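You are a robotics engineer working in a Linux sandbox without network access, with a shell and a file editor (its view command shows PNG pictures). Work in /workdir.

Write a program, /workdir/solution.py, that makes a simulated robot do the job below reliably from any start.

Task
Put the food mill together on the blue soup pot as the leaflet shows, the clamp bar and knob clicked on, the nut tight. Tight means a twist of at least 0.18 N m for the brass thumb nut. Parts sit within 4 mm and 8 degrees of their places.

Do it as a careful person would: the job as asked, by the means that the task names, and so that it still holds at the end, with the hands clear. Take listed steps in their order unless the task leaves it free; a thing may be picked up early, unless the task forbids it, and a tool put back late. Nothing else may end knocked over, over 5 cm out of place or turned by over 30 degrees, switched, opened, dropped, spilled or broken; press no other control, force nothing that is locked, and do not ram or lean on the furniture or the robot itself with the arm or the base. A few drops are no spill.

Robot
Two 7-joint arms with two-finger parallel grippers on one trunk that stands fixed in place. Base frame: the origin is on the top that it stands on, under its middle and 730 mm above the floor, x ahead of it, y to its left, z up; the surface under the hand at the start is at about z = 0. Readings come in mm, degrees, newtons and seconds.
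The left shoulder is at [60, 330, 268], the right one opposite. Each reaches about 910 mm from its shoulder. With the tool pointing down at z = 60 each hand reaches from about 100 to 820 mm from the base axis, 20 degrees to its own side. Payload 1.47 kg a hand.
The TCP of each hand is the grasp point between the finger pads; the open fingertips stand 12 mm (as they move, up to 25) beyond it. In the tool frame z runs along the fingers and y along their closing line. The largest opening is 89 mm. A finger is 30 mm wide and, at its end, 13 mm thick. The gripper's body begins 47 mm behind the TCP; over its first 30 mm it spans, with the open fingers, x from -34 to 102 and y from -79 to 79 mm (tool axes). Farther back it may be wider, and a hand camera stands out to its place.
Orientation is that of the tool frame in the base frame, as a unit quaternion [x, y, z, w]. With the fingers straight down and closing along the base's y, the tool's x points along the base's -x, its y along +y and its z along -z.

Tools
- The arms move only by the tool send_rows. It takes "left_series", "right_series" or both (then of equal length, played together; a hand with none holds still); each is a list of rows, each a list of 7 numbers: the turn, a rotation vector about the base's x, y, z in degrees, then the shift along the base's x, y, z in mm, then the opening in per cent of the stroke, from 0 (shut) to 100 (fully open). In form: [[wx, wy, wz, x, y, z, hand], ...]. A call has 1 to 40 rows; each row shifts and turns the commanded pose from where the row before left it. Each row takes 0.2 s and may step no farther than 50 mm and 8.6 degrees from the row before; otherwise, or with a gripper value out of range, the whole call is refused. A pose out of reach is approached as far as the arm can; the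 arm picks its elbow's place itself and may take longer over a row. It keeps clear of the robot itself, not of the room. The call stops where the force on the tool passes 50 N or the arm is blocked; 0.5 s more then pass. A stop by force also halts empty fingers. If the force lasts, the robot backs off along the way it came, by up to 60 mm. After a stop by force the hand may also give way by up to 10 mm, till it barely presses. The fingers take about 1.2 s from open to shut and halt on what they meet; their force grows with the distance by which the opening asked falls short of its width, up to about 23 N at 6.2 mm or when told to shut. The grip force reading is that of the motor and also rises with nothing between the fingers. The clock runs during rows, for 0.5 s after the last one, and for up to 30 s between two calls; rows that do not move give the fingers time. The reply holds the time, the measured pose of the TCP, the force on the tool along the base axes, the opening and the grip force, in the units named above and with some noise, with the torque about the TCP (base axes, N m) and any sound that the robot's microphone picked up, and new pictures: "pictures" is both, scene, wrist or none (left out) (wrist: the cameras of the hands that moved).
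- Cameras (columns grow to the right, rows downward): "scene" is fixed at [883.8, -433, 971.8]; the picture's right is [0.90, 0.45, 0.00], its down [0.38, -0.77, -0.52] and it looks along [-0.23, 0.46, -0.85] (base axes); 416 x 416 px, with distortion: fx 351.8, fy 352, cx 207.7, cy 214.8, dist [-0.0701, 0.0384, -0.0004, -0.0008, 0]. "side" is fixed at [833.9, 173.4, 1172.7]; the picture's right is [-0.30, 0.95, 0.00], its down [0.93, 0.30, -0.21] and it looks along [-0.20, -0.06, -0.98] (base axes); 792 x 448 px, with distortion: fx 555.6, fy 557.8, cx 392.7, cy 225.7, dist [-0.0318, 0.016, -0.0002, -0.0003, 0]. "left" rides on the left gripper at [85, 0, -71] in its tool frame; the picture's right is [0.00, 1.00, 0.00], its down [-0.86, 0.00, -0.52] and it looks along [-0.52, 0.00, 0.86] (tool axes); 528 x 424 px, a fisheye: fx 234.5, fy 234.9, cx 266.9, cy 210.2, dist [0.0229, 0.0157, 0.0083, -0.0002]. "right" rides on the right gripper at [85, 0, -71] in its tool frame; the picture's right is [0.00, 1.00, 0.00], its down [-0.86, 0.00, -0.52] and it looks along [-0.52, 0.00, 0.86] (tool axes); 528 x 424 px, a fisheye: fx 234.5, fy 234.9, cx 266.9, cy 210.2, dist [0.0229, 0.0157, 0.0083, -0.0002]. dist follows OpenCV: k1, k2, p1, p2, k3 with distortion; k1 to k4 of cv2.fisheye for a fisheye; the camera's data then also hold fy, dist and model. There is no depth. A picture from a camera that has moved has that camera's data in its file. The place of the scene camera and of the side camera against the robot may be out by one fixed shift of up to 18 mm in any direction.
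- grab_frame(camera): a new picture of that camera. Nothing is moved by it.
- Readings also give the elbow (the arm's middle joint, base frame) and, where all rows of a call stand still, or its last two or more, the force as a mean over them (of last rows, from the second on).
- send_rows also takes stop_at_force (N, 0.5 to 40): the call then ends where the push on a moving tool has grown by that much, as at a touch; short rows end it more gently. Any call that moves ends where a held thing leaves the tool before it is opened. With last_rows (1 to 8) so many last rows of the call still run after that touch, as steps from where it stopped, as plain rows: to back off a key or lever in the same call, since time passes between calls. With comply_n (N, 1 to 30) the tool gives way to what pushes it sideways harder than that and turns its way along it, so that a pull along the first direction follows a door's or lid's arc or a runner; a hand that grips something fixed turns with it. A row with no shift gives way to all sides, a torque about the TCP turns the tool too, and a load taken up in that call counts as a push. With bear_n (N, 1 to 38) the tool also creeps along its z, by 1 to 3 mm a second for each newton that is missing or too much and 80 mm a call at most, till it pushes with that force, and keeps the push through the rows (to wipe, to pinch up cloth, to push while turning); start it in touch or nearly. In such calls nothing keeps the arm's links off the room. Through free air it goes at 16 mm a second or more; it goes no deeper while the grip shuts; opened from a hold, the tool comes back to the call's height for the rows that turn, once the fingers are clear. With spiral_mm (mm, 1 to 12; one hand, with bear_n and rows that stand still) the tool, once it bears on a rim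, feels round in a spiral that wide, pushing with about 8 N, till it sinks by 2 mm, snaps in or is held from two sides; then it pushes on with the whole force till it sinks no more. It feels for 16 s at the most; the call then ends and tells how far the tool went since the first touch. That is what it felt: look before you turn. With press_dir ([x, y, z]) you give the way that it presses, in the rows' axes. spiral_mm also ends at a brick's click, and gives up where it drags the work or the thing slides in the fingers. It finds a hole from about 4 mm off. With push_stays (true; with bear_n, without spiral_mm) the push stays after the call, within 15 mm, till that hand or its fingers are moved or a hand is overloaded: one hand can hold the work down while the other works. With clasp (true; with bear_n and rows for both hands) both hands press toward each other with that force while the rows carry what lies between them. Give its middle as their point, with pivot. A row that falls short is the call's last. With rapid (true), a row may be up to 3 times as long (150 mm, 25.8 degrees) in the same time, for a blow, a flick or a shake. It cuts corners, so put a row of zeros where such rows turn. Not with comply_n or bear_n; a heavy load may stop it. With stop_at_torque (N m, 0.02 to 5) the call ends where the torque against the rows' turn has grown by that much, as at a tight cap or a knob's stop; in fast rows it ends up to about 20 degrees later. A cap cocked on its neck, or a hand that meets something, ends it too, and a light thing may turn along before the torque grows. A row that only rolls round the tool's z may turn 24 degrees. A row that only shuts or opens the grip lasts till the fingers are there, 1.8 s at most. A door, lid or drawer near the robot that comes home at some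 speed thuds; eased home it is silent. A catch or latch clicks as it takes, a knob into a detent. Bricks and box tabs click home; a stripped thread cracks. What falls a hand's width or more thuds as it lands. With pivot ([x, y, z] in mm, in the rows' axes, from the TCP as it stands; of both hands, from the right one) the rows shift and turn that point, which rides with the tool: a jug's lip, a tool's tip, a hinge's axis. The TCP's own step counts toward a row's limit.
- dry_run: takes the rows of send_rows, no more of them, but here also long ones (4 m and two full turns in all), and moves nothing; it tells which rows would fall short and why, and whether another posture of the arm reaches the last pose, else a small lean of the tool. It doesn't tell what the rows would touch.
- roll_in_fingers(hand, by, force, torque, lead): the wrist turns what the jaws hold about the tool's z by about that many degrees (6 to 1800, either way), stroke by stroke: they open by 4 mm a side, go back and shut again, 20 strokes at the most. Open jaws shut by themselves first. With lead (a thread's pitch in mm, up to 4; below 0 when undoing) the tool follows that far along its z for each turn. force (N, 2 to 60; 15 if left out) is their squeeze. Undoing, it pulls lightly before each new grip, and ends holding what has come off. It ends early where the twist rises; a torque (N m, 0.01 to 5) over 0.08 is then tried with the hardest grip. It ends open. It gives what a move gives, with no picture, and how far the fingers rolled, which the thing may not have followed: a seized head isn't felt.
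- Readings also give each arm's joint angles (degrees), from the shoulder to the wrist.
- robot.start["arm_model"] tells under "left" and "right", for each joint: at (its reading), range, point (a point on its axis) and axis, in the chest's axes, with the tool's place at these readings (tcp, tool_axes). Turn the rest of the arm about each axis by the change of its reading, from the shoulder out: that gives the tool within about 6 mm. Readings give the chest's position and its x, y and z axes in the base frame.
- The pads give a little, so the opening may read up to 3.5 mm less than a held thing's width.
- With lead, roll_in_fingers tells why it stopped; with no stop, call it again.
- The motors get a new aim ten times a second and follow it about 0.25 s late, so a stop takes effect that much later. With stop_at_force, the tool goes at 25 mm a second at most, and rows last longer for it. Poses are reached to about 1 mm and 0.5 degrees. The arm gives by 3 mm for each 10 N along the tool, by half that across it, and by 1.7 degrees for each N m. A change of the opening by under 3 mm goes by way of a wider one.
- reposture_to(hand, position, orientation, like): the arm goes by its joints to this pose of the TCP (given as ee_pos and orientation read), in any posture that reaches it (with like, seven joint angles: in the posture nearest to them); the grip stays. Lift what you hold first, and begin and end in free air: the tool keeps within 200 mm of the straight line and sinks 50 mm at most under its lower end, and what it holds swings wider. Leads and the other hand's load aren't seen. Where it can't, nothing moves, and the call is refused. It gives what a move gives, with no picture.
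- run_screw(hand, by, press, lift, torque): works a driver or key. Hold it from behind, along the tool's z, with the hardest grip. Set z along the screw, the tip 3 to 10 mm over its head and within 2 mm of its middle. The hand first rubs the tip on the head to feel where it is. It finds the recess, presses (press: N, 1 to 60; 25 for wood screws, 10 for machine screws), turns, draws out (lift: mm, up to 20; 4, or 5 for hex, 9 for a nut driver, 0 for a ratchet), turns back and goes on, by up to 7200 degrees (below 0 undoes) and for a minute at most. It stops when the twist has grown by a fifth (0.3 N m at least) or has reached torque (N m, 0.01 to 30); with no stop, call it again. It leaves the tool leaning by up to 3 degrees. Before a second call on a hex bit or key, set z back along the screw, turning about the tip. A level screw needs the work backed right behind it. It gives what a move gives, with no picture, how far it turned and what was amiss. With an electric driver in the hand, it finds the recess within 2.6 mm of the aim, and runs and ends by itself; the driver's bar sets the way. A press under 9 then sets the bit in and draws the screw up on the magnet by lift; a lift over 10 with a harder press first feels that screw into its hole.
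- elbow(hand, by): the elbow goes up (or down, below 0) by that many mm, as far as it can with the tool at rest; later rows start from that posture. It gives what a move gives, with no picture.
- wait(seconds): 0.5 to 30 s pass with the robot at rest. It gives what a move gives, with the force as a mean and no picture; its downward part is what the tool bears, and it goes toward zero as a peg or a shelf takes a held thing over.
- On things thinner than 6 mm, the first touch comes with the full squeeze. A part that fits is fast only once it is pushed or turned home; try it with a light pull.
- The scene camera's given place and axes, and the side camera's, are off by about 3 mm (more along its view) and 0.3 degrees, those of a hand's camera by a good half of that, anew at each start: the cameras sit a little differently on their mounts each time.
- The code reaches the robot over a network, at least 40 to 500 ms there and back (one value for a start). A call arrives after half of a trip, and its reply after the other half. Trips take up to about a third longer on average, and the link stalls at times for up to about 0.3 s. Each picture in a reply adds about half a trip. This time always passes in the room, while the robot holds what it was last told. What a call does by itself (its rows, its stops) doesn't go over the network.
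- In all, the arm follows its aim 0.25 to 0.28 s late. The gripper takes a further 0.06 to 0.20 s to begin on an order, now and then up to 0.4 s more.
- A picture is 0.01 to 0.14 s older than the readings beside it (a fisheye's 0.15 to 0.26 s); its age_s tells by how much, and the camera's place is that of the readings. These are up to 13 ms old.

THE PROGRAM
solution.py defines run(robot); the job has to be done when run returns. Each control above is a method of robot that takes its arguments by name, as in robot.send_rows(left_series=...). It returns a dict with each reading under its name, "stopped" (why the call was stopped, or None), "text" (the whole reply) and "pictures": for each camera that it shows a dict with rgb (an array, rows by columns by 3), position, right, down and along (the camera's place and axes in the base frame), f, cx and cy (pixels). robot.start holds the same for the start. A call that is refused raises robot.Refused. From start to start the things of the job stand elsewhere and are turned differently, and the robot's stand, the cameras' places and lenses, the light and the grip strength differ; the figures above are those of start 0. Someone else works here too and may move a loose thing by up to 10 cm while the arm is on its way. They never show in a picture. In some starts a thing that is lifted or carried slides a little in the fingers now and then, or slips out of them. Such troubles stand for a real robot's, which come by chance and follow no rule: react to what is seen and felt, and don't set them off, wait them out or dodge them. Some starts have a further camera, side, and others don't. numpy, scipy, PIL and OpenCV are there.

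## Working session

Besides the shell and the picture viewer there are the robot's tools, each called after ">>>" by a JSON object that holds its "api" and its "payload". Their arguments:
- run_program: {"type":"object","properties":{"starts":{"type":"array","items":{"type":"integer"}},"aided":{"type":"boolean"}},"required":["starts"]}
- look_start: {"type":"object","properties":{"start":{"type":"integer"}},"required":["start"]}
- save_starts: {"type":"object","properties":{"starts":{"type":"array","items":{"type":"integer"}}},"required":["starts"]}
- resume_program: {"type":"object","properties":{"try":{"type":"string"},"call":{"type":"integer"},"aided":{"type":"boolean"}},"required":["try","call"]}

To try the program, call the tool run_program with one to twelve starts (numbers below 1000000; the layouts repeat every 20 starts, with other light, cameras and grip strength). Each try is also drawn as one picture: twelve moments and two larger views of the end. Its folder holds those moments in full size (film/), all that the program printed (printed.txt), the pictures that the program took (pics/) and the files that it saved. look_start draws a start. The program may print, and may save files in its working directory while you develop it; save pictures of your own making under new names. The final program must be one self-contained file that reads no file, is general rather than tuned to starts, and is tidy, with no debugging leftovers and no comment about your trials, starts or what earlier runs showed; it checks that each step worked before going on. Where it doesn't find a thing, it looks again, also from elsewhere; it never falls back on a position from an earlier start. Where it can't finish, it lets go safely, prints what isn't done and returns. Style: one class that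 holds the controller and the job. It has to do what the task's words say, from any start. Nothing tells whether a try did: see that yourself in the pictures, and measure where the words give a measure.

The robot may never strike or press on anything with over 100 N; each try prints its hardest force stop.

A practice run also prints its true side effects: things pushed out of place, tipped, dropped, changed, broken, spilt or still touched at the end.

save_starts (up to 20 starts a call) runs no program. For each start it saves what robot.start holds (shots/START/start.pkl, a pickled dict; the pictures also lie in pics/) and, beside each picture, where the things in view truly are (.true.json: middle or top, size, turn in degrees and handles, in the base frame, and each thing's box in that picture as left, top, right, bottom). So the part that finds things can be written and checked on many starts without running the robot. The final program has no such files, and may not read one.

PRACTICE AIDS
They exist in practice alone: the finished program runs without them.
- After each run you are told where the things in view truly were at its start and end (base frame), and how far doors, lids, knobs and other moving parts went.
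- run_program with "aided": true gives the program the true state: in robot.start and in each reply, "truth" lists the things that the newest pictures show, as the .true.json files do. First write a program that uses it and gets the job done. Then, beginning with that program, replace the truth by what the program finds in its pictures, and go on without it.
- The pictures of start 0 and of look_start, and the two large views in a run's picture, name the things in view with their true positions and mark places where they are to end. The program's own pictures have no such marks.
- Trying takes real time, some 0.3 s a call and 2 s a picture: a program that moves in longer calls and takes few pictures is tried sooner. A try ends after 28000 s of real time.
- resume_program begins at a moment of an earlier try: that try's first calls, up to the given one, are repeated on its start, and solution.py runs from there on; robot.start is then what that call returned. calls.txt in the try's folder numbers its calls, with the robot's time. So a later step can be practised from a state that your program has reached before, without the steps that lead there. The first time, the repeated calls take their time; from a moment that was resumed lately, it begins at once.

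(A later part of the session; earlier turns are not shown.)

```bash
cd /workdir; ls; wc -l src/*; cat mk.sh
```

```text
cal.pkl
cal2.pkl
cal3.pkl
cam.py
debug.py
dev.py
e1.py
e10.py
e11.py
e12.py
e13.py
e14.py
e15.py
e16.py
e17.py
e18.py
e19.py
e2.py
e20.py
e21.py
e22.py
e23.py
e24.py
e25.py
e26.py
e27.py
e3.py
e4.py
e5.py
e6.py
e7.py
e8.py
e9.py
ed.py
ev.sh
exp.py
exp1.py
exp10.py
exp11.py
exp12.py
exp13.py
exp14.py
exp15.py
exp16.py
exp2.py
exp3.py
exp4.py
exp5.py
exp6.py
exp7.py
exp8.py
exp9.py
lg.sh
lib0.py
lib1.py
mk.sh
old
pics
runs
sheet.py
shots
solution.py
src
start0
t1.py
t10.py
t11.py
t12.py
t13.py
t14.py
t15.py
t16.py
t17.py
t18.py
t19.py
t2.py
t20.py
t21.py
t22.py
t23.py
t24.py
t25.py
t26.py
t27.py
t28.py
t29.py
t3.py
t30.py
t31.py
t32.py
t33.py
t34.py
t35.py
t36.py
t37.py
t38.py
t39.py
t4.py
t40.py
t41.py
t42.py
t43.py
t44.py
t45.py
t46.py
t47.py
t48.py
t49.py
t5.py
t50.py
t51.py
t52.py
t53.py
t54.py
t55.py
t56.py
t57.py
t58.py
t59.py
t6.py
t60.py
t61.py
t7.py
t8.py
t9.py
trace.txt
v
worlds
  246 src/a_geometry.py
   89 src/b_models.py
  277 src/c_vision.py
  345 src/d_planning.py
  974 src/e_job.py
 1931 total
cat src/*.py $1 > solution.py
```

```bash
cd /workdir; cat src/d_planning.py
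```

```text
# ------------------------------------------------------------------------------------- planning

HANDS = {"left": 1, "right": -1}
OTHER = {"left": "right", "right": "left"}
DOWN = turn(Y * 180)
CELL, CORNER, CELLS = 2.0, np.array([-100.0, -900.0]), (520, 940)
PITCHES = (0, 10, -10, 20, -20, 32, -32, 45, -45, 56, -56, 66, -66, 90, -90, 124, -124, 135, -135, 148, -148)
SKIRT = np.vstack([Z * -60, ring(48, -36, 38)[0]])
UPPER_ARM, PADDING = solid(boxes=[box((-14, 14), (5, 70), (-10, 280))], step=50), 62


def hold(width, span, frames, cost=0):
    """Where a part may be gripped: it is width thick over a span of the z axis of each of the frames."""
    return SimpleNamespace(width=width, span=span, frames=frames, cost=cost)


def part(base, seat, gates, *holds):
    """A part sits at seat on its base; on the way down it is lined up at the gates, which are heights above the seat."""
    return SimpleNamespace(base=base, seat=shift(*seat), gates=gates, holds=holds)


RIM = [turn(Z * bearing) @ shift(82, 0, 65) @ turn(Y * 18) @ turn(Z * side)
       for bearing in range(50, 311, 20) for side in (90, -90)]
PARTS = {
    "hopper": part("pot", (0, 0, 70.3), (45, 23), hold(6, (-28, 4), RIM)),
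    "disc": part("hopper", (0, 0, 2.5), (90, 8), hold(11.6, (4, 24), turned(AROUND))),
    "paddle": part("disc", (0, 0, 3.2), (85, 17), hold(12.4, (54, 88), turned(AROUND))),
    "spring": part("paddle", (0, 0, 31), (100, 86, 61, 42), hold(19.6, (1, 29), turned(AROUND))),
    "bar": part("paddle", (0, 0, 54.5), (78, 53, 28, 14), hold(26.6, (10, 30), turned((0, 180))),
                hold(26.6, (17, 30), turned(AROUND), 6)),
    "crank": part("paddle", (0, 0, 88), (45, 29, 16), hold(22, (0, 13.8), turned((0, 180))),
                  hold(7.6, (4, 28), [shift(62) @ frame for frame in turned(AROUND)], 7)),
    "nut": part("paddle", (0, 0, 109), (26, 8), hold(26.6, (0, 15.6), turned(AROUND))),
    "knob": part("crank", (62, 0, 5.3), (46, 29), hold(25.6, (6, 34), turned(AROUND))),
}
HALFWAY_UP = {"bar": turned([0], X * 24, X * -24, Y * 60, Y * -60), "crank": turned([0], Y * 65),
              "nut": [turn(Y * 90) @ spin for spin in turned(AROUND[::3])]}


def seat_height(name):
    return 0 if name == "pot" else seat_height(PARTS[name].base) + PARTS[name].seat[2, 3]


def squared(name, pose):
    """A part's pose; a round part is turned about its own axis until its y is level."""
    return level(pose[:3, 3], heading(pose[:3, 2])) @ turn(Y * tilt_of(pose)) if name in ROUND else pose


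def cells(points):
    return tuple(np.clip((points[:, :2] - CORNER) / CELL, 0, np.subtract(CELLS, 1)).astype(int).T)


def terrain(things, wall=math.inf):
    """A map of the greatest height of the things at each place, with a wall beyond a given y."""
    heights = np.zeros(CELLS, np.float32)
    for model, pose in things:
        points = carry(pose, model.skin).astype(np.float32)
        np.maximum.at(heights, cells(points), points[:, 2])
    heights[:, CORNER[1] + CELL * np.arange(CELLS[1]) > wall] = 900
    return cv2.dilate(heights, np.ones((3, 3), np.uint8))


def widened(heights, margin):
    size = 2 * round(margin / CELL) + 1
    return cv2.dilate(heights, cv2.getStructuringElement(cv2.MORPH_ELLIPSE, (size, size)))


def headroom(heights, points):
    return float((points[:, 2] - heights[cells(points)]).min())


def grounded(model, pose, boards):
    """The pose, raised where it has the model a little below the top of the counter or of a board."""
    sink = -headroom(cv2.erode(terrain(boards), np.ones((7, 7), np.uint8)), carry(pose, model.skin))
    return shift(z=sink * (0 < sink < 7)) @ pose


@functools.cache
def gripper(narrow, wide):
    """The room that the gripper takes while its opening goes from narrow to wide, with a margin round its body."""
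    fingers = [np.array([np.minimum(a[0], b[0]), np.maximum(a[1], b[1])])
               for a, b in zip(finger_boxes(narrow), finger_boxes(wide))]
    body = [box((-35, 36), (-55, 55), (-80, -45)), box((-41, 41), (-57, 57), (-200, -80)), box((-11, 11), (-89, 89), (-92, -42)),
            box((-62, -35), (-22, 22), (-126, -74)), box((36, 114), (-22, 22), (-130, -58))]
    model = solid(boxes=fingers + body, step=50)
    model.skin = np.vstack([surface(solid(boxes=fingers[:4], step=50), 4), surface(model, 10)])
    return model


def arm_of(start, hand):
    """An arm as it stood at the start. Its ridge is to hold the leaflet's top, which stands close to the shoulders."""
    model, chest = start["arm_model"][hand], np.array(start["chest position"])
    points, tool = chest + model["point"], shift(*chest + model["tcp"])
    tool[:3, :3] = np.transpose(model["tool_axes"])
    return SimpleNamespace(side=HANDS[hand], shoulder=points[0], angles=np.array(model["at"]), points=points,
                           axes=np.array(model["axis"]), tool=tool, ridge=np.zeros((1, 3)))


def bones(elbow, wrist, hinge, tool):
    """Points along the middle of a forearm and its wrist."""
    return np.vstack([between(elbow, wrist, 40), between(wrist - 75 * hinge, wrist + 75 * hinge, 50),
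                      carry(tool, between(Z * -292, Z * -132, 40))])


def underside(points):
    return (points[:, None] + SKIRT).reshape(-1, 3)


def skeleton(arm, angles):
    """The arm at these joint angles; its rates tell how the tool shifts and turns with each joint."""
    pose, points, axes = shift(), [], []
    for angle, point, axis in zip(angles - arm.angles, arm.points, arm.axes):
        points.append(carry(pose, point))
        axes.append(pose[:3, :3] @ axis)
        pose = pose @ shift(*point) @ turn(axis * angle) @ shift(*-point)
    tool, elbow, wrist = pose @ arm.tool, points[3], points[4]
    return SimpleNamespace(tool=tool, bones=bones(elbow, wrist, axes[5], tool),
                           rates=np.hstack([np.radians(np.cross(axes, tool[:3, 3] - points)), 5 * np.array(axes)]).T,
                           splay=abs((elbow - arm.shoulder) @ unit(np.cross(Z, wrist - arm.shoulder))))


def angles_for(arm, angles, tool):
    """The joint angles that bring the tool to a pose close by with the least change, as rows do."""
    for _ in range(2):
        now = skeleton(arm, angles)
        miss = np.r_[(tool - now.tool)[:3, 3], 5 * rotation_of(tool @ inverse(now.tool))]
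        angles = angles + now.rates.T @ np.linalg.solve(now.rates @ now.rates.T + 0.2 * np.eye(6), miss)
    return angles


def crowding(arm, inward, forward):
    """The cost of the upper arm, which bulges towards the other arm, coming near the ridge at these shoulder angles."""
    ridge = carry(turn(Y * -forward) @ turn(Z * arm.side * inward), arm.ridge - arm.shoulder) * (1, -arm.side, 1)
    return max(PADDING - distance(UPPER_ARM, ridge).min(), 0) ** 2 / 12


def elbow_swing(arm, angles, poses, heights, other):
    """The steps in joint angles by which the elbow should swing before the tool goes on from the first of the poses.

    It is to stay up, unless that brings the arm near the ridge, the heights or the other arm's bones.
    """
    def awkwardness(angles):
        now = skeleton(arm, angles)
        return (crowding(arm, *angles[:2]) + max(now.splay - 40, 0) / 40 + max(abs(angles[2]) - 50, 0) / 25
                + max(15 - headroom(heights, underside(now.bones)), 0) / 5 + max(170 - cdist(now.bones, other).min(), 0) / 20
                + max(abs(angles).max() - 168, 0) / 5)

    def cost(angles):
        costs = [awkwardness(angles := angles_for(arm, angles, pose)) for pose in poses]
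        return max(costs) + np.mean(costs)

    least, best, tool = cost(angles) - 1, [], skeleton(arm, angles).tool
    for way in (1, -1):
        steps, drift = [angles], way * np.eye(7)[0]
        while len(steps) < 10 and least > len(steps) / 10:
            idle = np.linalg.svd(skeleton(arm, steps[-1]).rates)[2][-1]
            drift = idle * math.copysign(12, idle @ drift)
            steps.append(angles_for(arm, steps[-1] + drift, tool))
            if awkwardness(steps[-1]) > awkwardness(angles) + 5:
                break
            if (total := cost(steps[-1]) + len(steps) / 10) < least:
                least, best = total, steps[1:]
    return best


def posture(arm, tool):
    """The arm at a tool pose with its elbow up: its stretch, its shoulder's angles, its wrist's twist, bend and roll."""
    along, shoulder = tool[:3, 2], arm.shoulder
    flange = tool[:3, 3] - 246.8 * along
    fore = unit((flange - shoulder) * (1, 1, 0))
    for _ in range(5):
        out = unit(fore - (fore @ along) * along)
        wrist = flange - 76 * out
        stretch = float(np.linalg.norm(wrist - shoulder))
        side = unit(np.array([shoulder[1] - wrist[1], wrist[0] - shoulder[0], 0.0]))
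        rise = math.degrees(math.acos(np.clip((297.7 ** 2 + stretch ** 2 - 351.2 ** 2) / (2 * 297.7 * stretch), -1, 1)))
        elbow = shoulder + 297.7 * carry(turn(side * -rise), unit(wrist - shoulder))
        fore = carry(turn(side * 12.75), unit(wrist - elbow))
    hinge = np.cross(out, along)
    return SimpleNamespace(stretch=stretch, inward=-arm.side * heading(wrist - shoulder),
                           forward=angle_between(wrist - shoulder, Z) - rise - 10.2, twist=angle_between(hinge, side),
                           bend=angle_between(fore, along), roll=heading((out @ tool[:3, 0], hinge @ tool[:3, 0])),
                           bones=bones(elbow, wrist, hinge, tool))


def strain(arm, tool, rise, heights):
    """The cost of a tool pose to an arm; infinite where it can't. With a rise, it must also lift it and draw it back."""
    lean, costs, crowded = angle_between(tool[:3, 2], -Z), [], 0
    for pose in [tool, shift(z=rise) @ tool, tool @ shift(z=-55)][:1 if not rise else 2 if lean < 8 else 3]:
        up = posture(arm, pose)
        if not (230 < up.stretch < 640 and 12 < up.bend < 150 and up.twist < 115 and abs(up.roll) < 160
                and headroom(heights, underside(up.bones)) > 5):
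            return math.inf
        if crowding(arm, up.inward, up.forward) > crowded:
            crowded = max(crowded, min(crowding(arm, up.inward + swing, up.forward + swing ** 2 / 100) + swing / 15
                                       for swing in (0, 15, 30)))
        costs.append(max(up.stretch - 590, 0) / 20 + max(abs(up.roll) - 110, 0) / 30 + max(30 - up.bend, 0) / 10)
    return lean / 25 + min(crowded, 10 + crowded / 3) + sum(costs) / len(costs)


@functools.cache
def pad_offsets(width, low, high, pitch):
    """The ways to lay the pads over a part's span at this pitch, as (cost, tool's pose in the frame), best first.

    Fingers that come from the side should reach well past the axis, or a round part may be squeezed out.
    """
    tip, margin = fingertip(width), 0.5 + 4.5 * math.sin(math.radians(pitch)) ** 2
    axis = between(Z * low, Z * high, 0.25)
    options = []
    for slide, depth in itertools.product((0, 5, -5, 10, -10), np.arange((high - low) / 2 + 1.5, -8, -1.5)):
        pose = shift(z=(low + high) / 2) @ turn(Y * pitch) @ DOWN @ shift(slide, 0, depth - tip)
        x, _, z = carry(inverse(pose), axis).T
        within = tip - z[(abs(x) < 14) & (z < tip - 0.5) & (z > tip - 40)]
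        if 0.25 * len(within) >= 7:
            contact = 0.25 * np.minimum(within / margin, 1).sum()
            options.append((100 / contact + abs(slide) * 0.15 + abs(pitch) / 12 + depth / 50, pose))
    return sorted(options, key=lambda option: option[0])


def plan_move(name, pose, goals, rise, arms, heights, failed):
    """The cheapest grasp that takes a part from its pose to one of the goals, given as (cost, pose).

    arms maps each hand to its arm and its tool's present pose; grasps like the failed ones cost more.
    The cost is infinite where there is none.
    """
    skin = thinned(MODELS[name].skin, 400)
    sites = [(spec, frame) for spec in PARTS[name].holds for frame in spec.frames]
    best, known = SimpleNamespace(cost=math.inf), {}

    def effort(hand, tool, lift):
        key = hand, lift, (np.rint(tool[:3] * (30, 30, 30, 0.2)) + 0.0).tobytes()
        if key not in known:
            known[key] = strain(arms[hand][0], tool, lift, heights)
        return known[key]

    def clear(tool, width, play):
        return headroom(heights, carry(tool, gripper(width + 4, width + play).skin)) > 1.2

    for pitch, (spec, frame), hand in itertools.product(PITCHES, sites, arms):
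        offsets = pad_offsets(spec.width, *spec.span, pitch)
        usual = frame @ offsets[0][1]
        tool = pose @ usual
        if spec.cost + offsets[0][0] >= best.cost or tool[2, 2] > -0.35 or abs(tool[2, 1]) > 0.6:
            continue
        start = spec.cost + effort(hand, tool, 60) + 2 * abs(tool[2, 1]) + apart(tool, arms[hand][1]) / 600
        start += askew(tool, arms[hand][1]) / 180 + sum(20 for other in failed if apart(tool, other) < 30 and askew(tool, other) < 40)
        if start + offsets[0][0] >= best.cost:
            continue
        ends = [(cost + effort(hand, goal @ usual, rise) + abs(wrap(yaw_of(goal) - yaw_of(pose))) / 360, goal)
                for cost, goal in goals if goal[2] @ usual[:, 2] < 0.1 and abs(goal[2] @ usual[:, 1]) < abs(tool[2, 1]) + 0.18]
        ends = sorted((end for end in ends if end[0] < math.inf), key=lambda end: end[0])
        for (grip_cost, offset), (play, play_cost) in itertools.product(offsets, ((16, 0), (9, 1.5))) if ends else ():
            grip, cost = frame @ offset, start + grip_cost + play_cost
            if cost + ends[0][0] >= best.cost or not clear(pose @ grip, spec.width, play):
                continue
            if distance(gripper(spec.width + play, spec.width + play), carry(inverse(grip), skin)).min() < 0.3:
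                continue
            for end_cost, goal in ends:
                if cost + end_cost < best.cost and clear(goal @ grip, spec.width, 12):
                    best = SimpleNamespace(cost=cost + end_cost, name=name, pose=pose, hand=hand, grip=grip, goal=goal,
                                           width=spec.width, gap=spec.width + play)
    return best


def plan_push(hopper, step, arms, heights):
    """The best grasp of the hopper's rim to push it along by a step, as nearly from behind as can be."""
    best = SimpleNamespace(cost=math.inf)
    for hand, frame, pitch in itertools.product(HANDS, RIM, PITCHES[:5]):
        grasp = hopper @ frame @ pad_offsets(6, -28, 4, pitch)[0][1]
        cost = angle_between((hopper - hopper @ frame)[:3, 3] * (1, 1, 0), step) / 5
        cost += strain(arms[hand], grasp, 60, heights) + strain(arms[hand], shift(*step) @ grasp, 60, heights)
        if cost < best.cost and headroom(heights, carry(grasp, gripper(10, 22).skin)) > 3:
            best = SimpleNamespace(cost=cost, hand=hand, grasp=grasp)
    return best


def plan_tightening(crank, arms, heights, wide, failed=()):
    """The best way for one hand to turn the nut while the other, lying nearly level, holds the crank's pin."""
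    best = SimpleNamespace(cost=math.inf)
    for turner, holder in itertools.permutations(HANDS):
        over = carry(crank, (0, 0, 45))
        twist = level(over, heading(over - arms[turner].shoulder) + 180) @ DOWN
        rolling, turning = strain(arms[turner], twist, 25, heights), posture(arms[turner], twist).bones
        for bearing, lean in itertools.product((0, 15, -15, 30, -30), (75, 82)):
            hold = (level(carry(crank, (62, 0, 26)), yaw_of(crank) + bearing) @ turn(Y * lean) @ turn(Z * 180) @ DOWN
                    @ shift(z=-14))
            cost = rolling + abs(bearing) / 15 + (lean - 75) / 10
            cost += sum(40 - askew(hold, plan.hold) for plan in failed if plan.holder == holder and askew(hold, plan.hold) < 40)
            for pose in (hold, hold @ shift(z=-60)):
                holding = posture(arms[holder], pose).bones
                cost += (strain(arms[holder], pose, 0, heights) + max(60 - headroom(wide, underside(holding)), 0) / 15
                         + max(230 - cdist(holding, turning).min(), 0) / 12)
            if cost < best.cost and headroom(heights, carry(hold, gripper(36, 36).skin)) > 3:
                best = SimpleNamespace(cost=cost, turner=turner, twist=twist, holder=holder, hold=hold)
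    return best


def attitude(tool):
    """A tool's lean from straight down, as a rotation vector, and its yaw."""
    return rotation_of(swing(-Z, tool[:3, 2])), yaw_of(tool @ DOWN)


def lifted(arm, tool, points, heights):
    """The tool pose, lifted until the arm and these points of the tool are over the heights."""
    return shift(z=max(-headroom(heights, np.vstack([carry(tool, points), underside(posture(arm, tool).bones)])), 0)) @ tool


def route(arm, start, roll, goal, points, heights, step):
    """Poses from start, where the wrist stands at roll, to goal, lifted to keep the points and the arm over the heights."""
    (lean, yaw), (goal_lean, goal_yaw) = attitude(start), attitude(goal)
    expected = posture(arm, goal).roll - roll + heading(goal[:3, 3] - arm.shoulder) - heading(start[:3, 3] - arm.shoulder)
    spin = expected + wrap(goal_yaw - yaw - expected)
    count = math.ceil(max(apart(start, goal) / step, math.hypot(spin, np.linalg.norm(goal_lean - lean)) * 4 / step, 1))
    poses = [placed(turn(lean + (goal_lean - lean) * share) @ turn(Z * (yaw + spin * share)) @ DOWN,
                    start[:3, 3] + (goal - start)[:3, 3] * share) for share in np.linspace(0, 1, count + 1)]
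    needed = np.array([lifted(arm, pose, points, heights)[2, 3] for pose in poses])
    index = np.arange(count + 1)
    for i, pose in enumerate(poses):
        pose[2, 3] = min(max(pose[2, 3], (needed - 0.8 * step * np.maximum(abs(index - i) - 1, 0)).max()), 420)
        pose[:2, 3] += unit((arm.shoulder - pose[:3, 3])[:2]) * max(posture(arm, pose).stretch - 636, 0)
    return poses + [goal]


def rows_through(poses, step):
    """The turns and shifts, none longer than step, that lead from the first of the poses through the others."""
    rows = []
    for last, pose in itertools.pairwise(poses):
        change = np.r_[rotation_of(pose @ inverse(last)), (pose - last)[:3, 3]]
        count = math.ceil(max(askew(pose, last) / min(8.4, step / 3), apart(pose, last) / step, 1))
        rows += [(change / count).tolist()] * count
    return rows


def likeliest_offset(misses, closing):
    """Where a hole most likely lies from where it was seen, given the level offsets at which it was missed.

    The fingers centre their load, so the doubt is least along their closing line.
    """
    grid = np.stack(np.meshgrid(*[np.arange(-4, 4.1, 0.25)] * 2), axis=-1)
    chance = np.exp(-0.5 * ((grid ** 2).sum(axis=2) + (grid @ closing[:2]) ** 2) / 1.5 ** 2)
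    for miss in misses:
        chance *= 1 - 0.9 * np.exp(-(((grid - miss) ** 2).sum(axis=2) / 0.9 ** 2) ** 2)
    return grid.reshape(-1, 2)[cv2.GaussianBlur(chance, (0, 0), 2.5).argmax()]
```

```bash
cd /workdir; sed -n 1,330p src/e_job.py
```

```text
# ------------------------------------------------------------------------------------------ job

FLAT, FREE, STANDING = (8, 8, 0.01, 0.01, 0.01, 3), (6, 6, 6, 12, 12, 12), (2, 2, 2, 0.01, 0.01, 3)
FAINT, GLIMPSED, SEEN = 0.18, 0.25, 0.35
SURVEY = (((570, 130), (470, -400)), ((470, 290), (570, -230)), ((570, 450), (470, -60)))
PRESS_SPOTS = {"bar": ((38, 0, 15.6), (-38, 0, 15.6)), "knob": ((0, 0, 38),)}
BAR_SEAT, NUT_SEAT = shift(z=60.2), shift(z=14.2)
LEEWAY = {"hopper": 9, "bar": 5, "knob": 5, "spring": 33}
TWIST, LEAST_TWIST, THREAD, STROKE, NUT_DOWN, FORK = 0.35, 0.25, 1.0, 165, 181.5, 12
POT_PLAY, SHAFT_PLAY = 4.5, 1.5


class FoodMillJob:
    """Drives the two arms and builds the mill. A step that can't be done raises RuntimeError."""

    def __init__(self, robot):
        self.robot, self.reading = robot, robot.start
        self.arms = {hand: arm_of(robot.start, hand) for hand in HANDS}
        self.aims = {hand: self.tool(hand) for hand in HANDS}
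        self.opening = dict.fromkeys(HANDS, 100.0)
        self.catches = 0
        self.mounts, self.chromas = {}, {}
        self.counter, self.wall, self.fixtures = None, math.inf, []
        self.poses, self.false_sightings, self.failed_grasps = {}, [], []
        self.hopper_costs, self.pot_place = [], None
        self.load, self.crank_holder = None, None
        self.built, self.nut_tight = [], False

    # ---- the arms

    def tool(self, hand):
        pose = shift(*self.reading[f"{hand}_ee_pos"])
        pose[:3, :3] = Rotation.from_quat(self.reading[f"{hand}_orientation"]).as_matrix()
        return pose

    def gap(self, hand):
        return self.reading[f"{hand}_finger_gap"]

    def joints(self, hand):
        return np.array(self.reading[f"{hand}_joint angles"])

    def bones(self, hand):
        return skeleton(self.arms[hand], self.joints(hand)).bones

    def reach(self, hand, point):
        return math.dist(self.arms[hand].shoulder[:2], point[:2])

    def note(self, reply):
        """Keep a reply's readings, and count the catches heard to snap in or pop out; tells whether the call ran to its end."""
        self.reading = reply
        heard = " ".join(re.findall(r"heard: (.*)", reply["text"]))
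        self.catches += len(re.findall("snap|click", heard)) - heard.count("pop")
        return not reply["stopped"]

    def follow(self, paths, step=20, **options):
        """Move hands through their lists of poses; tells whether they got to the end.

        The joints stop a little off their aim at random, so only half of a small miss is made good by the next move.
        """
        series = {hand: rows_through([self.aims[hand], *poses], step) for hand, poses in paths.items()}
        count = max(1, *map(len, series.values()))
        series = {f"{hand}_series": [[*row, self.opening[hand]] for row in rows + [[0] * 6] * (count - len(rows))]
                  for hand, rows in series.items()}
        done = all(self.note(self.robot.send_rows(**{key: rows[i:i + 40] for key, rows in series.items()}, **options))
                   for i in range(0, count, 40))
        for hand, poses in paths.items():
            tool = self.tool(hand)
            if not done or apart(tool, [self.aims[hand], *poses][-1]) > 3.5:
                self.aims[hand] = tool
            elif poses:
                self.aims[hand] = midway(poses[-1], tool)
        return done

    def move(self, hand, pose, step=20, **options):
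        return self.follow({hand: [pose]}, step, **options)

    def set_gap(self, hand, gap):
        self.opening[hand] = float(min(100, gap / 0.89))
        self.follow({hand: []})

    def steer_elbow(self, hand, poses):
        """With the tool at rest, swing an elbow to where the arm gets through the coming poses clear of everything."""
        aim = self.aims[hand]
        steps = elbow_swing(self.arms[hand], self.joints(hand), [aim, *poses], self.heights(), self.bones(OTHER[hand]))
        with contextlib.suppress(self.robot.Refused):
            for angles in steps:
                done = self.note(self.robot.reposture_to(hand=hand, position=aim[:3, 3].tolist(), like=angles.tolist(),
                                                         orientation=Rotation.from_matrix(aim[:3, :3]).as_quat().tolist()))
                self.aims[hand] = self.tool(hand)
                if not done:
                    return

    def outline(self, hand):
        """Points of the gripper and its load in the tool's frame."""
        gap = 2 * round(max(self.gap(hand), self.opening[hand] * 0.89) / 2)
        points = [gripper(gap, gap).skin]
        if self.load and self.load.hand == hand:
            points.append(carry(inverse(self.load.grip), thinned(MODELS[self.load.name].skin, 600)))
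        return np.vstack(points)

    def travel(self, hand, goal, raised=False, onward=()):
        """Go to a pose over everything in the way; with raised, end as far above it as that takes.

        The elbow is steered to suit a short advance from there, and the onward poses after that.
        """
        arm, points, step = self.arms[hand], self.outline(hand), 20 if self.load else 32
        heights, onward = widened(self.heights(), 16) + 14, [goal @ shift(z=50), *onward]
        if raised:
            goal = lifted(arm, goal, points, heights)
        if apart(self.tool(hand), goal) > 130:
            heights = np.maximum(heights, terrain(self.things(*self.built)).max() + 14)
            if self.crank_holder:
                holder = np.vstack([self.bones(OTHER[hand]), carry(self.tool(OTHER[hand]), between(Z * -132, Z * -72, 20))])
                heights = np.maximum(heights, widened(terrain([(SimpleNamespace(skin=holder), shift(z=110))]), 80))
        for _ in range(2):
            poses = route(arm, self.aims[hand], arm.side * self.joints(hand)[6], goal, points, heights, step)
            legs = np.array_split(poses, math.ceil(len(poses) * step / 180))
            for leg in legs:
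                self.steer_elbow(hand, [*leg[::-2][::-1], *(onward if leg is legs[-1] else ())])
                before = self.aims[hand]
                if not self.follow({hand: list(leg)}, 1.4 * step):
                    break
            else:
                return
            if self.load and not self.holds():
                return
            self.move(hand, before, 12)
            heights = widened(heights, 10) + 30
        raise RuntimeError(f"the {hand} arm's way is blocked")

    def park(self, hand):
        """Take a hand to its own side of the counter."""
        side = HANDS[hand]
        home = level((420, self.counter[1, 3] + 420 * side, 340), 90 * side) @ DOWN
        if apart(self.tool(hand), home) > 20:
            self.opening[hand] = 100.0
            self.travel(hand, home)

    def from_above(self, point, yaw):
        """The hand and the pose that best come straight down to a point, closing across a yaw; the other hand makes way."""
        heights = self.heights()
        hand, pose = min(((hand, level(point, yaw + half) @ DOWN) for hand in HANDS for half in (0, 180)),
                         key=lambda way: min(strain(self.arms[way[0]], way[1], 0, heights), 50) + self.reach(way[0], point) / 100)
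        self.park(OTHER[hand])
        return hand, pose

    # ---- the cameras

    def shots(self, hands):
        self.follow({hand: [] for hand in hands}, pictures="wrist")
        return [(hand, self.reading["pictures"][hand], self.tool(hand), self.gap(hand)) for hand in hands]

    def view_of(self, hand, picture, tool, gap):
        return add_colours(make_view(picture, tool, self.mounts[hand], gap), self.chromas[hand])

    def look(self, hand):
        view = self.view_of(*self.shots([hand])[0])
        if self.crank_holder:
            view.covers.append((gripper(FORK, FORK), self.tool(self.crank_holder)))
        return view

    def look_from(self, hand, *poses):
        """Views from these poses, each swung about the point before the fingers as far as the arm needs."""
        views, arm, heights = [], self.arms[hand], self.heights()
        for pose in poses:
            point = carry(pose, Z * 70)
            swung = {angle: shift(*point) @ turn(unit(np.cross(Z, arm.shoulder - point)) * angle) @ shift(*-point) @ pose
                     for angle in (0, 8, 16, 26, 38, -10, -20, -32)}
            angle = min(swung, key=lambda angle: min(strain(arm, swung[angle], 0, heights), 50) + abs(angle) / 5)
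            self.travel(hand, swung[angle], raised=True)
            views.append(self.look(hand))
        return views

    def calibrate(self, shots):
        for hand in HANDS:
            own = [shot[1:] for shot in shots if shot[0] == hand]
            self.mounts[hand] = find_mount([picture for picture, _, _ in own])
            self.chromas[hand] = counter_chroma([make_view(picture, tool, self.mounts[hand], gap)
                                                 for picture, tool, gap in own])

    def survey(self, nearer=0):
        """Views of the whole counter from both hands, from places that are nearer to the robot by so much."""
        if self.counter is not None:
            for hand in HANDS:
                self.park(hand)
        shots = self.shots(HANDS)
        for places in SURVEY:
            goals = {hand: level((x - nearer, y, 290 + nearer / 3), 90 * side) @ DOWN
                     for (hand, side), (x, y) in zip(HANDS.items(), places)}
            for hand, goal in goals.items():
                self.steer_elbow(hand, [midway(self.aims[hand], goal), goal])
            self.follow({hand: [goal] for hand, goal in goals.items()}, 48)
            shots += self.shots(HANDS)
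        if not self.mounts:
            self.calibrate(shots)
        return [self.view_of(*shot) for shot in shots]

    def over_mill(self, height=235):
        """Views into the mill from three sides."""
        over = carry(self.poses["pot"], Z * height)
        hand = min(HANDS, key=lambda hand: self.reach(hand, over))
        self.park(OTHER[hand])
        self.opening[hand] = 100.0
        return self.look_from(hand, *[level(over, heading(over - self.arms[hand].shoulder) + yaw) @ DOWN @ shift(-25)
                                      for yaw in (75, 180, 285)])

    def beside(self, hand, tool, offset):
        """The tool pose moved along its closing line, to the side that suits the arm."""
        heights = self.heights()

        def cost(share):
            pose = tool @ shift(y=offset * share)
            return (min(strain(self.arms[hand], pose, 0, heights), 50) + apart(pose, self.tool(hand)) / 300
                    - min(headroom(heights, carry(pose, self.outline(hand))), 20) / 10 - 30 * abs(share))
        return tool @ shift(y=offset * min((1, -1, 0.5, -0.5, 0), key=cost))

    # ---- what is where

    def things(self, *without):
        held = self.load.name if self.load else None
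        return [(MODELS[name], pose) for name, pose in self.poses.items() if name != held and name not in without]

    def heights(self, *without):
        return terrain(self.fixtures + self.things(*without), self.wall)

    def on_counter(self, points, margin):
        x, y, _ = carry(inverse(self.counter), points).T
        return (x < -margin) & (abs(y) < 603 - margin)

    def map_counter(self, views):
        """Find the counter, the leaflet and the boards; tells whether all were there."""
        def match(name, window, floor=0):
            model = MODELS[name]
            return refine(model, guesses(model, views, window, floor, self.fixtures[:1], 5), views, FLAT, self.fixtures[:1])

        self.fixtures = []
        counter, score = match("counter", ((420, 640), (-300, 300)))
        if score < GLIMPSED:
            return False
        front, middle = counter[:2, 3]
        for name, window, floor in (("leaflet", ((60, 380), (-400, 450)), 2.3), ("board", ((200, front), (middle, middle + 600)), 0),
                                    ("board", ((200, front), (middle - 600, middle)), 0)):
            pose, score = match(name, window, floor)
            if score < GLIMPSED:
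                return False
            self.fixtures.append((MODELS[name], pose))
        ways = [board @ turn(Z * yaw) for _, board in self.fixtures[1:] for yaw in (0, 180)]
        self.fixtures.append((MODELS["fittings"], refine(MODELS["fittings"], ways, views, (1, 1, 0.1, 0.01, 0.01, 0.1))[0]))
        self.counter, self.wall = counter, middle + 585
        leaflet = carry(self.fixtures[0][1], MODELS["leaflet"].points)
        for arm in self.arms.values():
            arm.ridge = leaflet[leaflet[:, 2] > 190]
        return True

    def search(self, name, views, around=None, floor=4):
        """Look for a thing that lies at a floor's height, near a point or all over the counter; gives its pose and score."""
        model, others = MODELS[name], self.fixtures[:1] + self.things(name)
        front, middle = self.counter[:2, 3]
        window = ((150, front + 20), (middle - 603, middle + 603)) if around is None else [(at - 135, at + 135) for at in around[:2]]
        false = [(model, pose) for other, pose in self.false_sightings if other == name][:-1]
        taken = terrain([(thing, shift(z=20) @ pose) for thing, pose in self.things(name, *self.built) + false])

        def free(points):
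            return self.on_counter(points, -5) & (taken[cells(points)] == 0)

        def plausible(pose):
            skin = carry(pose, model.skin)
            on_mill = self.built and np.linalg.norm(skin.mean(axis=0)[:2] - self.poses["pot"][:2, 3]) < 85
            return free(skin).mean() > 0.55 and -9 < skin[:, 2].min() < (190 if on_mill else 24)

        poses = guesses(model, views, window, floor, others, 10, free) + ([self.poses[name]] if name in self.poses else [])
        if floor > 50:
            poses.append(self.seat(name, self.yaws(name)[0]))
        pose, score = refine(model, poses, views, FREE, others, plausible)
        if score and name == "knob":
            other_way = refine(model, [pose @ END_FOR_END[name]], views, FREE, others, plausible)
            pose, score = other_way if other_way[1] > score else (pose, score)
        if score and name == "spring":
            pose = self.settle_spring(pose if tilt_of(pose) < 90 else pose @ END_FOR_END[name], views, others)
        elif score and tilt_of(pose) < 14:
            upright, upright_score = refine(model, [levelled(pose, model.middle)], views, STANDING, others)
            pose = upright if upright_score > 0.93 * score else pose
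        if score and name == "nut" and angle_between(pose[:3, 2], self.poses.get(name, pose)[:3, 2]) > 120:
            pose = pose @ END_FOR_END[name]
        return pose, score

    def settle_spring(self, pose, views, others):
        """The coils mislead a free fit: fit a spring that is near enough to it as standing or lying flat on its floor."""
        model, tilt = MODELS["spring"], 90 * round(tilt_of(pose) / 90)
        middle = carry(pose, model.middle)
        flat = level(middle, heading(pose[:3, 2])) @ turn(Y * tilt) @ shift(*-model.middle)
        floor = terrain(self.fixtures)[cells(middle[None])][0]
        sink = carry(flat, model.skin)[:, 2].min() - floor + (0.5 if tilt else 0)
        if abs(tilt_of(pose) - tilt) > 16 or sink > 6:
            return pose
        sight = views[-1].eye - middle
        flat = shift(*(-sink / sight[2] * sight)) @ flat
        return fit_edges(model, flat, views, (2, 2, 0.1, 0.01, 0.01, 3), (3, 2, 2), others)[0]

    def take_stock(self, views):
        """Find all that isn't built yet on the counter; gives the scores."""
        scores = {}
        for name in ("pot", "hopper", "disc", "paddle", "bar", "knob", "nut", "crank", "spring"):
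            if name not in self.built:
                pose, scores[name] = self.search(name, views)
                if scores[name] > GLIMPSED:
                    self.poses[name] = level((*pose[:2, 3], 0)) if name == "pot" else pose
        return scores

    def find(self, name):
        """Look over the counter and into the mill, again and from elsewhere, until a thing is found."""
        for nearer in (0, 120, -90):
            if name in self.poses:
                return
            views = self.survey(nearer)
            if self.built:
                self.track(views)
            best = max(self.take_stock(views)[name], GLIMPSED)
            if self.built and best < 0.55:
                views += self.over_mill()
                self.track(views)
                for floor in (4, 76, 92, 144):
                    pose, score = self.search(name, views, self.poses["pot"][:3, 3], floor)
                    if score > best:
                        self.poses[name], best = pose, score
        if name not in self.poses:
            raise RuntimeError(f"the {name} is nowhere to be seen")
```

```bash
cd /workdir; sed -n 331,660p src/e_job.py
```

```text
    def track(self, views):
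        """Bring the poses of the mill as built so far up to date; tells whether it was found.

        The hopper hides the pot, which is taken to stay put where the hopper has only slid a little.
        """
        large = [name for name in self.built if name in ("hopper", "bar")] or ["pot"]
        motion, score = fit_together([(MODELS[name], self.poses[name]) for name in large], views,
                                     (4, 4, 0.3, 0.05, 0.05, 3), (10, 5, 3, 2))
        if score < GLIMPSED:
            model, known = MODELS[large[0]], self.poses[large[0]]
            window = [(at - 135, at + 135) for at in carry(known, model.middle)[:2]]
            pose, score = refine(model, guesses(model, views, window, known[2, 3], (), 5), views, FLAT)
            if score < GLIMPSED:
                return False
            motion = pose @ inverse(known)
        pot = self.poses["pot"]
        for name in self.built:
            self.poses[name] = motion @ self.poses[name]
        if "hopper" in self.built and apart(pot, self.poses["pot"]) < 9:
            self.poses["pot"] = pot
        return True

    def off_centre(self, name):
        return (self.poses[name] - self.poses["pot"])[:3, 3] * (1, 1, 0)

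    def centred(self, within):
        return all(np.linalg.norm(self.off_centre(name)) < within for name in ("hopper", "crank"))

    def follow_pot(self):
        """A hopper that has slid by more than its play in the pot has dragged the pot along."""
        slid = self.off_centre("hopper")
        self.poses["pot"] = shift(*unit(slid) * max(np.linalg.norm(slid) - POT_PLAY, 0)) @ self.poses["pot"]

    def measure(self, name, views):
        """Measure closely how a part that is built in stands; the crank is of one piece with a tight nut."""
        piece = {name: shift(), "nut": NUT_SEAT} if name == "crank" and self.nut_tight else {name: shift()}
        lean = {"paddle": 0.8, "crank": 0.3 if self.nut_tight else 3, "nut": 2}.get(name, 0.3)
        spread, fits = (1.5, 1.5, 3 if name == "nut" else 0.7, lean, lean, 0.1 if name == "paddle" else 3), []
        for yaw in (0, 6, -6) if name == "crank" else (0,):
            start = levelled(self.poses[name], MODELS[name].middle) @ turn(Z * yaw)
            motion, score = fit_together([(MODELS[each], start @ seat) for each, seat in piece.items()], views, spread,
                                         (5, 3, 2, 2), self.things(*piece))
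            fits.append((motion @ start, score))
        pose, score = max(fits, key=lambda fit: fit[1])
        if score > GLIMPSED:
            self.poses.update({each: pose @ seat for each, seat in piece.items()})
            if name == "paddle":
                self.measure_blade(views)
        return score > GLIMPSED

    def measure_blade(self, views):
        """The paddle is nearly round, so its yaw is taken from the two ends of its blade."""
        paddle = self.poses["paddle"]
        fits = [fit_edges(BLADE_ENDS, paddle @ turn(Z * yaw), views, (0.3, 0.3, 0.3, 0.1, 0.1, 3), (3, 2, 2), self.things(), paddle)
                for yaw in range(-12, 13, 3)]
        pose, score = max(fits, key=lambda fit: fit[1] - askew(fit[0], paddle) / 100)
        if score > GLIMPSED:
            self.poses["paddle"] = paddle @ turn(Z * wrap(yaw_of(pose) - yaw_of(paddle)))

    def seat(self, name, yaw):
        """Where a part belongs on the mill, turned to a yaw."""
        pose = self.poses[PARTS[name].base] @ PARTS[name].seat
        pose[2, 3] = seat_height(name)
        return pose @ turn(Z * (yaw - yaw_of(pose)))

    def yaws(self, name):
        """The yaws that the leaflet allows a part."""
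        if name == "bar":
            return [yaw_of(self.poses["hopper"]) + half for half in (0, 180)]
        if name == "paddle":
            return [yaw_of(self.poses["hopper"]) - 90]
        return [yaw_of(self.poses["paddle"])] if name == "crank" else AROUND

    def nearest_seat(self, name, pose):
        return self.seat(name, min(self.yaws(name), key=lambda yaw: abs(wrap(yaw - yaw_of(pose)))))

    def in_place(self, name):
        error = inverse(self.nearest_seat(name, self.poses[name])) @ self.poses[name]
        return (math.hypot(*error[:2, 3]) < 5 and abs(error[2, 3]) < 3.5 and tilt_of(error) < 7
                and (name in ROUND or name == "hopper" or abs(yaw_of(error)) < 7))

    def goals(self, name):
        """The poses in which a part may be let go on the mill, each with a cost.

        The hopper's yaw has to suit the tightening of the nut, and keep its handle away from over the other parts.
        """
        seats = [self.seat(name, yaw) for yaw in self.yaws(name)]
        if name == "spring":
            return [(drop / 8, seat @ shift(z=drop)) for drop in (12, 26, 40) for seat in seats]
        if name != "hopper":
            return [(0, seat) for seat in seats]
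        if not self.hopper_costs:
            heights = terrain(self.fixtures, self.wall)
            wide = widened(heights, 30)
            waiting = np.array([carry(pose, model.middle)[:2] for model, pose in self.things("pot", name)]).reshape(-1, 2)
            for seat in seats:
                handle = carry(seat, MODELS[name].patch)
                cost = 2 * plan_tightening(seat @ shift(z=93.7) @ turn(Z * -90), self.arms, heights, wide).cost
                cost += np.sum(np.maximum(75 - cdist(waiting, handle[:, :2]).min(axis=1), 0) ** 2) / 100
                self.hopper_costs.append(cost if headroom(wide, handle) > 10 else math.inf)
        return list(zip(self.hopper_costs, seats))

    def resting_places(self, name):
        """Flat places in easy reach and away from tall things, where a part may be put down for a new grasp."""
        heights, model = self.heights(name), MODELS[name]
        square = np.ones((2 * int((np.linalg.norm(model.skin[:, :2], axis=1).max() + 25) / CELL) + 1,) * 2, np.uint8)
        high, low = cv2.dilate(heights, square), cv2.erode(heights, square)
        grid = np.stack(np.meshgrid(np.arange(360, 680, 20.0), np.arange(-400, 500, 20.0), 0), axis=-1).reshape(-1, 3)
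        grid[:, 2] = high[cells(grid)]
        free = [at for at in grid[(grid[:, 2] < 10) & (grid[:, 2] - low[cells(grid)] < 1)] if self.on_counter(at, 70)]
        room = CELL * cv2.distanceTransform((heights < 50).astype(np.uint8), cv2.DIST_L2, 3)

        def cost(at):
            return abs(min(self.reach(hand, at) for hand in HANDS) - 470) - 2 * min(room[cells(at[None])][0], 200)

        places = []
        for at in sorted(free, key=cost):
            if len(places) < 4 and all(np.linalg.norm(at - other) > 120 for other in places):
                places.append(at)
        return [[level(at, yaw) for yaw in AROUND[::3]] for at in places]

    # ---- picking a part up

    def best_move(self, name, pose, goals, rise, hands=HANDS, heights=None):
        arms = {hand: (self.arms[hand], self.tool(hand)) for hand in hands}
        heights = self.heights(name) if heights is None else heights
        poses = [pose, pose @ END_FOR_END[name]] if name == "spring" else [pose]
        return min((plan_move(name, squared(name, pose), goals, rise, arms, heights, self.failed_grasps) for pose in poses),
                   key=lambda plan: plan.cost)

    def plan(self, name, hands=HANDS, direct=False, rough=False):
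        """A grasp that takes a part to its place on the mill or, unless direct, to where it can be grasped better; or None.

        That is upright if it can be, else halfway up (the bar and the crank tip over onto their feet from there),
        else as it lies now. A part whose turn hasn't come is only laid elsewhere. With rough, only the arms' reach counts.
        """
        due = list(PARTS).index(name) < len(self.built)
        pose, goals, rise = self.poses[name], self.goals(name) if due else [], PARTS[name].gates[0]
        move_to = functools.partial(self.best_move, name, pose, hands=hands, heights=self.heights(name) - 500 * rough)
        plan = move_to(goals, rise)
        final = plan.cost < math.inf
        if not final and not direct:
            places = self.resting_places(name)
            lying, *halfway = [shift(z=0.5) @ marks(MODELS[name], rest)[0] for rest in [squared(name, pose), *HALFWAY_UP.get(name, ())]]
            for rests in (UPRIGHT, [rest for rest in halfway if tilt_of(rest) < tilt_of(pose) - 45]):
                if plan.cost == math.inf:
                    plan = move_to([(rank, at @ rest) for rank, place in enumerate(places) for at in place for rest in rests], 40)
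            for place in places:
                turns = [at @ lying for at in place]
                if plan.cost == math.inf and move_to([(0, at) for at in turns], 40).cost < math.inf:
                    plan = move_to([(self.best_move(name, at, goals, rise).cost if due else 0, at) for at in turns], 40)
        plan.final = final
        return plan if plan.cost < math.inf else None

    def approach(self, name):
        """Look at a part closely from two places over it; gives the grasp for it as it truly lies, or None."""
        plan, lookers = self.plan(name) or self.plan(name, rough=True), set()
        for _ in range(3):
            if not plan:
                raise RuntimeError(f"there is no way to grasp the {name}")
            hand, grasp, model = plan.hand, plan.pose @ plan.grip, MODELS[name]
            self.park(OTHER[hand])
            self.opening[hand] = 100.0
            views = self.look_from(hand, self.beside(hand, grasp @ shift(z=-90), 70), grasp @ shift(z=-55))
            expected = carry(self.poses[name], model.middle)
            pose, score = self.search(name, views, expected, max(4, carry(self.poses[name], model.skin)[:, 2].min() - 8))
            moved = np.linalg.norm(carry(pose, model.middle) - expected) if score else math.inf
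            if score < (GLIMPSED if moved < 10 else SEEN):
                self.false_sightings.append((name, self.poses.pop(name)))
                return None
            self.poses[name] = grounded(model, pose, self.fixtures[1:3])
            lookers.add(hand)
            plan = self.plan(name, [hand], direct=len(lookers) == 1) or self.plan(name)
            if plan and plan.hand == hand and moved < 25:
                return plan
        return None

    def holds(self):
        return abs(self.gap(self.load.hand) - self.load.width) < 4

    def held_pose(self):
        return self.tool(self.load.hand) @ inverse(self.load.grip)

    def measure_grip(self, view):
        """Find how the load lies in the fingers; tells whether it is there and fit to be placed."""
        load, model = self.load, MODELS[self.load.name]
        expected = view.tool @ inverse(load.grip)
        frame = level(carry(view.tool, (0, 0, 12)), heading(view.tool[:3, 1]) - 90)
        slips, spread, trust = [shift(), shift(z=-5), turn(Y * 8), turn(Y * -8)], (0.8, 0.4, 2.5, 1.5, 3, 3), 0.04
        if load.name == "spring":
            slips, spread, trust = slips[:2], (0.1, 0.4, 0.8, 0.5, 0.3, 3), 0.15
        if load.name == "hopper":
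            slips, spread, trust = slips + [turn(X * sag) for sag in (3, -3, 6, -6)], (0.8, 0.8, 1.5, 4, 3, 3), 0.02
        fits = [fit_edges(model, frame @ slip @ inverse(frame) @ expected, [view], spread, (6, 4, 2, 2), frame=frame)
                for slip in slips]
        pose, score = max(fits, key=lambda fit: fit[1] + trust * (fit is fits[0]))
        if score < FAINT or not self.holds():
            return False
        load.grip = inverse(pose) @ view.tool
        return True

    def close_at(self, hand, grasp, gap):
        """Bring the fingers, opened to a gap, to a grasp and shut them; tells whether they got there."""
        self.opening[hand] = gap / 0.89
        if askew(self.tool(hand), grasp) > 12 or apart(self.tool(hand), grasp) > 80:
            self.travel(hand, grasp @ shift(z=-55), raised=True)
        self.steer_elbow(hand, [grasp @ shift(z=-42), grasp])
        self.set_gap(hand, gap)
        for height, step in ((42, 5), (6, 5), (0, 2)):
            free = self.move(hand, grasp @ shift(z=-height), step, stop_at_force=4)
            if not free:
                break
        if apart(self.tool(hand), grasp) > 4:
            return False
        if not free:
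            self.move(hand, shift(z=1.5) @ self.tool(hand))
        self.set_gap(hand, 0)
        return True

    def pick_up(self, plan):
        hand, grasp = plan.hand, plan.pose @ plan.grip
        if self.close_at(hand, grasp, plan.gap):
            self.load = plan
            plan.grip = inverse(plan.pose) @ self.tool(hand)
            if self.holds():
                self.move(hand, shift(z=25) @ self.aims[hand], 10)
                if self.measure_grip(self.look(hand)):
                    return True
                if self.holds():
                    self.move(hand, grasp, 3, stop_at_force=3)
        self.failed_grasps.append(grasp)
        self.let_go(hand, plan.gap)
        return False

    def let_go(self, hand, gap, by=50):
        """Open the fingers and draw them back."""
        self.set_gap(hand, gap)
        self.load = None
        self.move(hand, self.aims[hand] @ shift(z=-by), 12)
        self.opening[hand] = 100.0

    def set_down(self, goal):
        """Lay the load down at a pose."""
        load = self.load
        if self.holds():
            self.travel(load.hand, goal @ load.grip, raised=True)
        if self.holds():
            self.measure_grip(self.look(load.hand))
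            self.move(load.hand, shift(z=20) @ goal @ load.grip, 5, stop_at_force=3)
            self.move(load.hand, shift(z=-12) @ goal @ load.grip, 2.5, stop_at_force=3)
        self.release()

    def release(self):
        """Let go of the load and keep where it is, unless it has left the fingers before."""
        load = self.load
        if self.holds():
            self.poses[load.name] = self.held_pose()
        else:
            print(f"The {load.name} slipped out of the fingers.")
            del self.poses[load.name]
        self.let_go(load.hand, load.width + 12)

    # ---- putting a part on the mill

    def aim(self):
        """Carry the load over its place and look at both; gives the stations on the way down, or None.

        A hand that leans far takes its first look standing upright, as it judges distance badly from the side.
        """
        load, spec = self.load, PARTS[self.load.name]
        drop = (inverse(self.seat(load.name, 0)) @ load.goal)[2, 3] if load.name == "spring" else 0
        for _ in range(3):
            seat = self.seat(load.name, yaw_of(load.goal))
            first = hover = seat @ shift(z=spec.gates[0]) @ load.grip
            if angle_between(hover[:3, 2], -Z) > 40:
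                first = placed(swing(hover[:3, 2], -Z) @ hover, hover[:3, 3])
            views = self.look_from(load.hand, self.beside(load.hand, first, min(70, MODELS[load.name].radius + 15)))
            if not self.holds():
                return None
            self.travel(load.hand, hover)
            views.append(self.look(load.hand))
            if not self.measure_grip(views[-1]):
                return None
            for view in views:
                view.covers.append((MODELS[load.name], view.tool @ inverse(load.grip)))
            if self.track(views) and apart(seat, self.seat(load.name, 0)) < 12:
                break
        else:
            return None
        if spec.base != "pot":
            self.measure(spec.base, views)
        seat = self.nearest_seat(load.name, load.goal)
        stations = [seat @ shift(z=height) for height in spec.gates]
        if load.name == "bar":
            seat = level((self.poses["hopper"] @ BAR_SEAT)[:3, 3], yaw_of(seat))
            stations.append(seat @ shift(z=spec.gates[-1]))
        return stations + [seat @ shift(z=drop)]

    def lower(self, stations):
        """Lower the load through the stations till it touches; where it catches, try again a little to the side."""
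        load, offset = self.load, shift()
        for above, below in itertools.pairwise(stations):
            last, misses = below is stations[-1], []
            while True:
                self.move(load.hand, offset @ above @ load.grip, 8)
                self.move(load.hand, offset @ below @ shift(z=-4 * last) @ load.grip, 5 if above is stations[0] else 2.5,
                          stop_at_force=3)
                if not self.holds():
                    return False
                left = (self.held_pose() - below)[:3, 3]
                if left[2] < (LEEWAY.get(load.name, 2.7) if last else 2.7):
                    break
                misses.append(left[:2])
                if len(misses) == 10 or len(misses) % 4 == 2 and not self.measure_grip(self.look(load.hand)):
                    return False
                offset = shift(*likeliest_offset(misses, self.tool(load.hand)[:3, 1]))
        return True

    def press(self, hand, catches):
        """Push down, harder each time, until so many catches hold."""
        for force in (8, 15, 22):
            if self.catches < catches:
                self.move(hand, shift(z=-6 - force) @ self.tool(hand), 1.5, stop_at_force=force)

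    def fit_on(self):
        """Put the load on the mill; tells whether it went home."""
        hand, clicks, catches = self.load.hand, self.load.name in PRESS_SPOTS, self.catches + 1
        for _ in range(3):
            stations = self.aim()
            if not stations:
```

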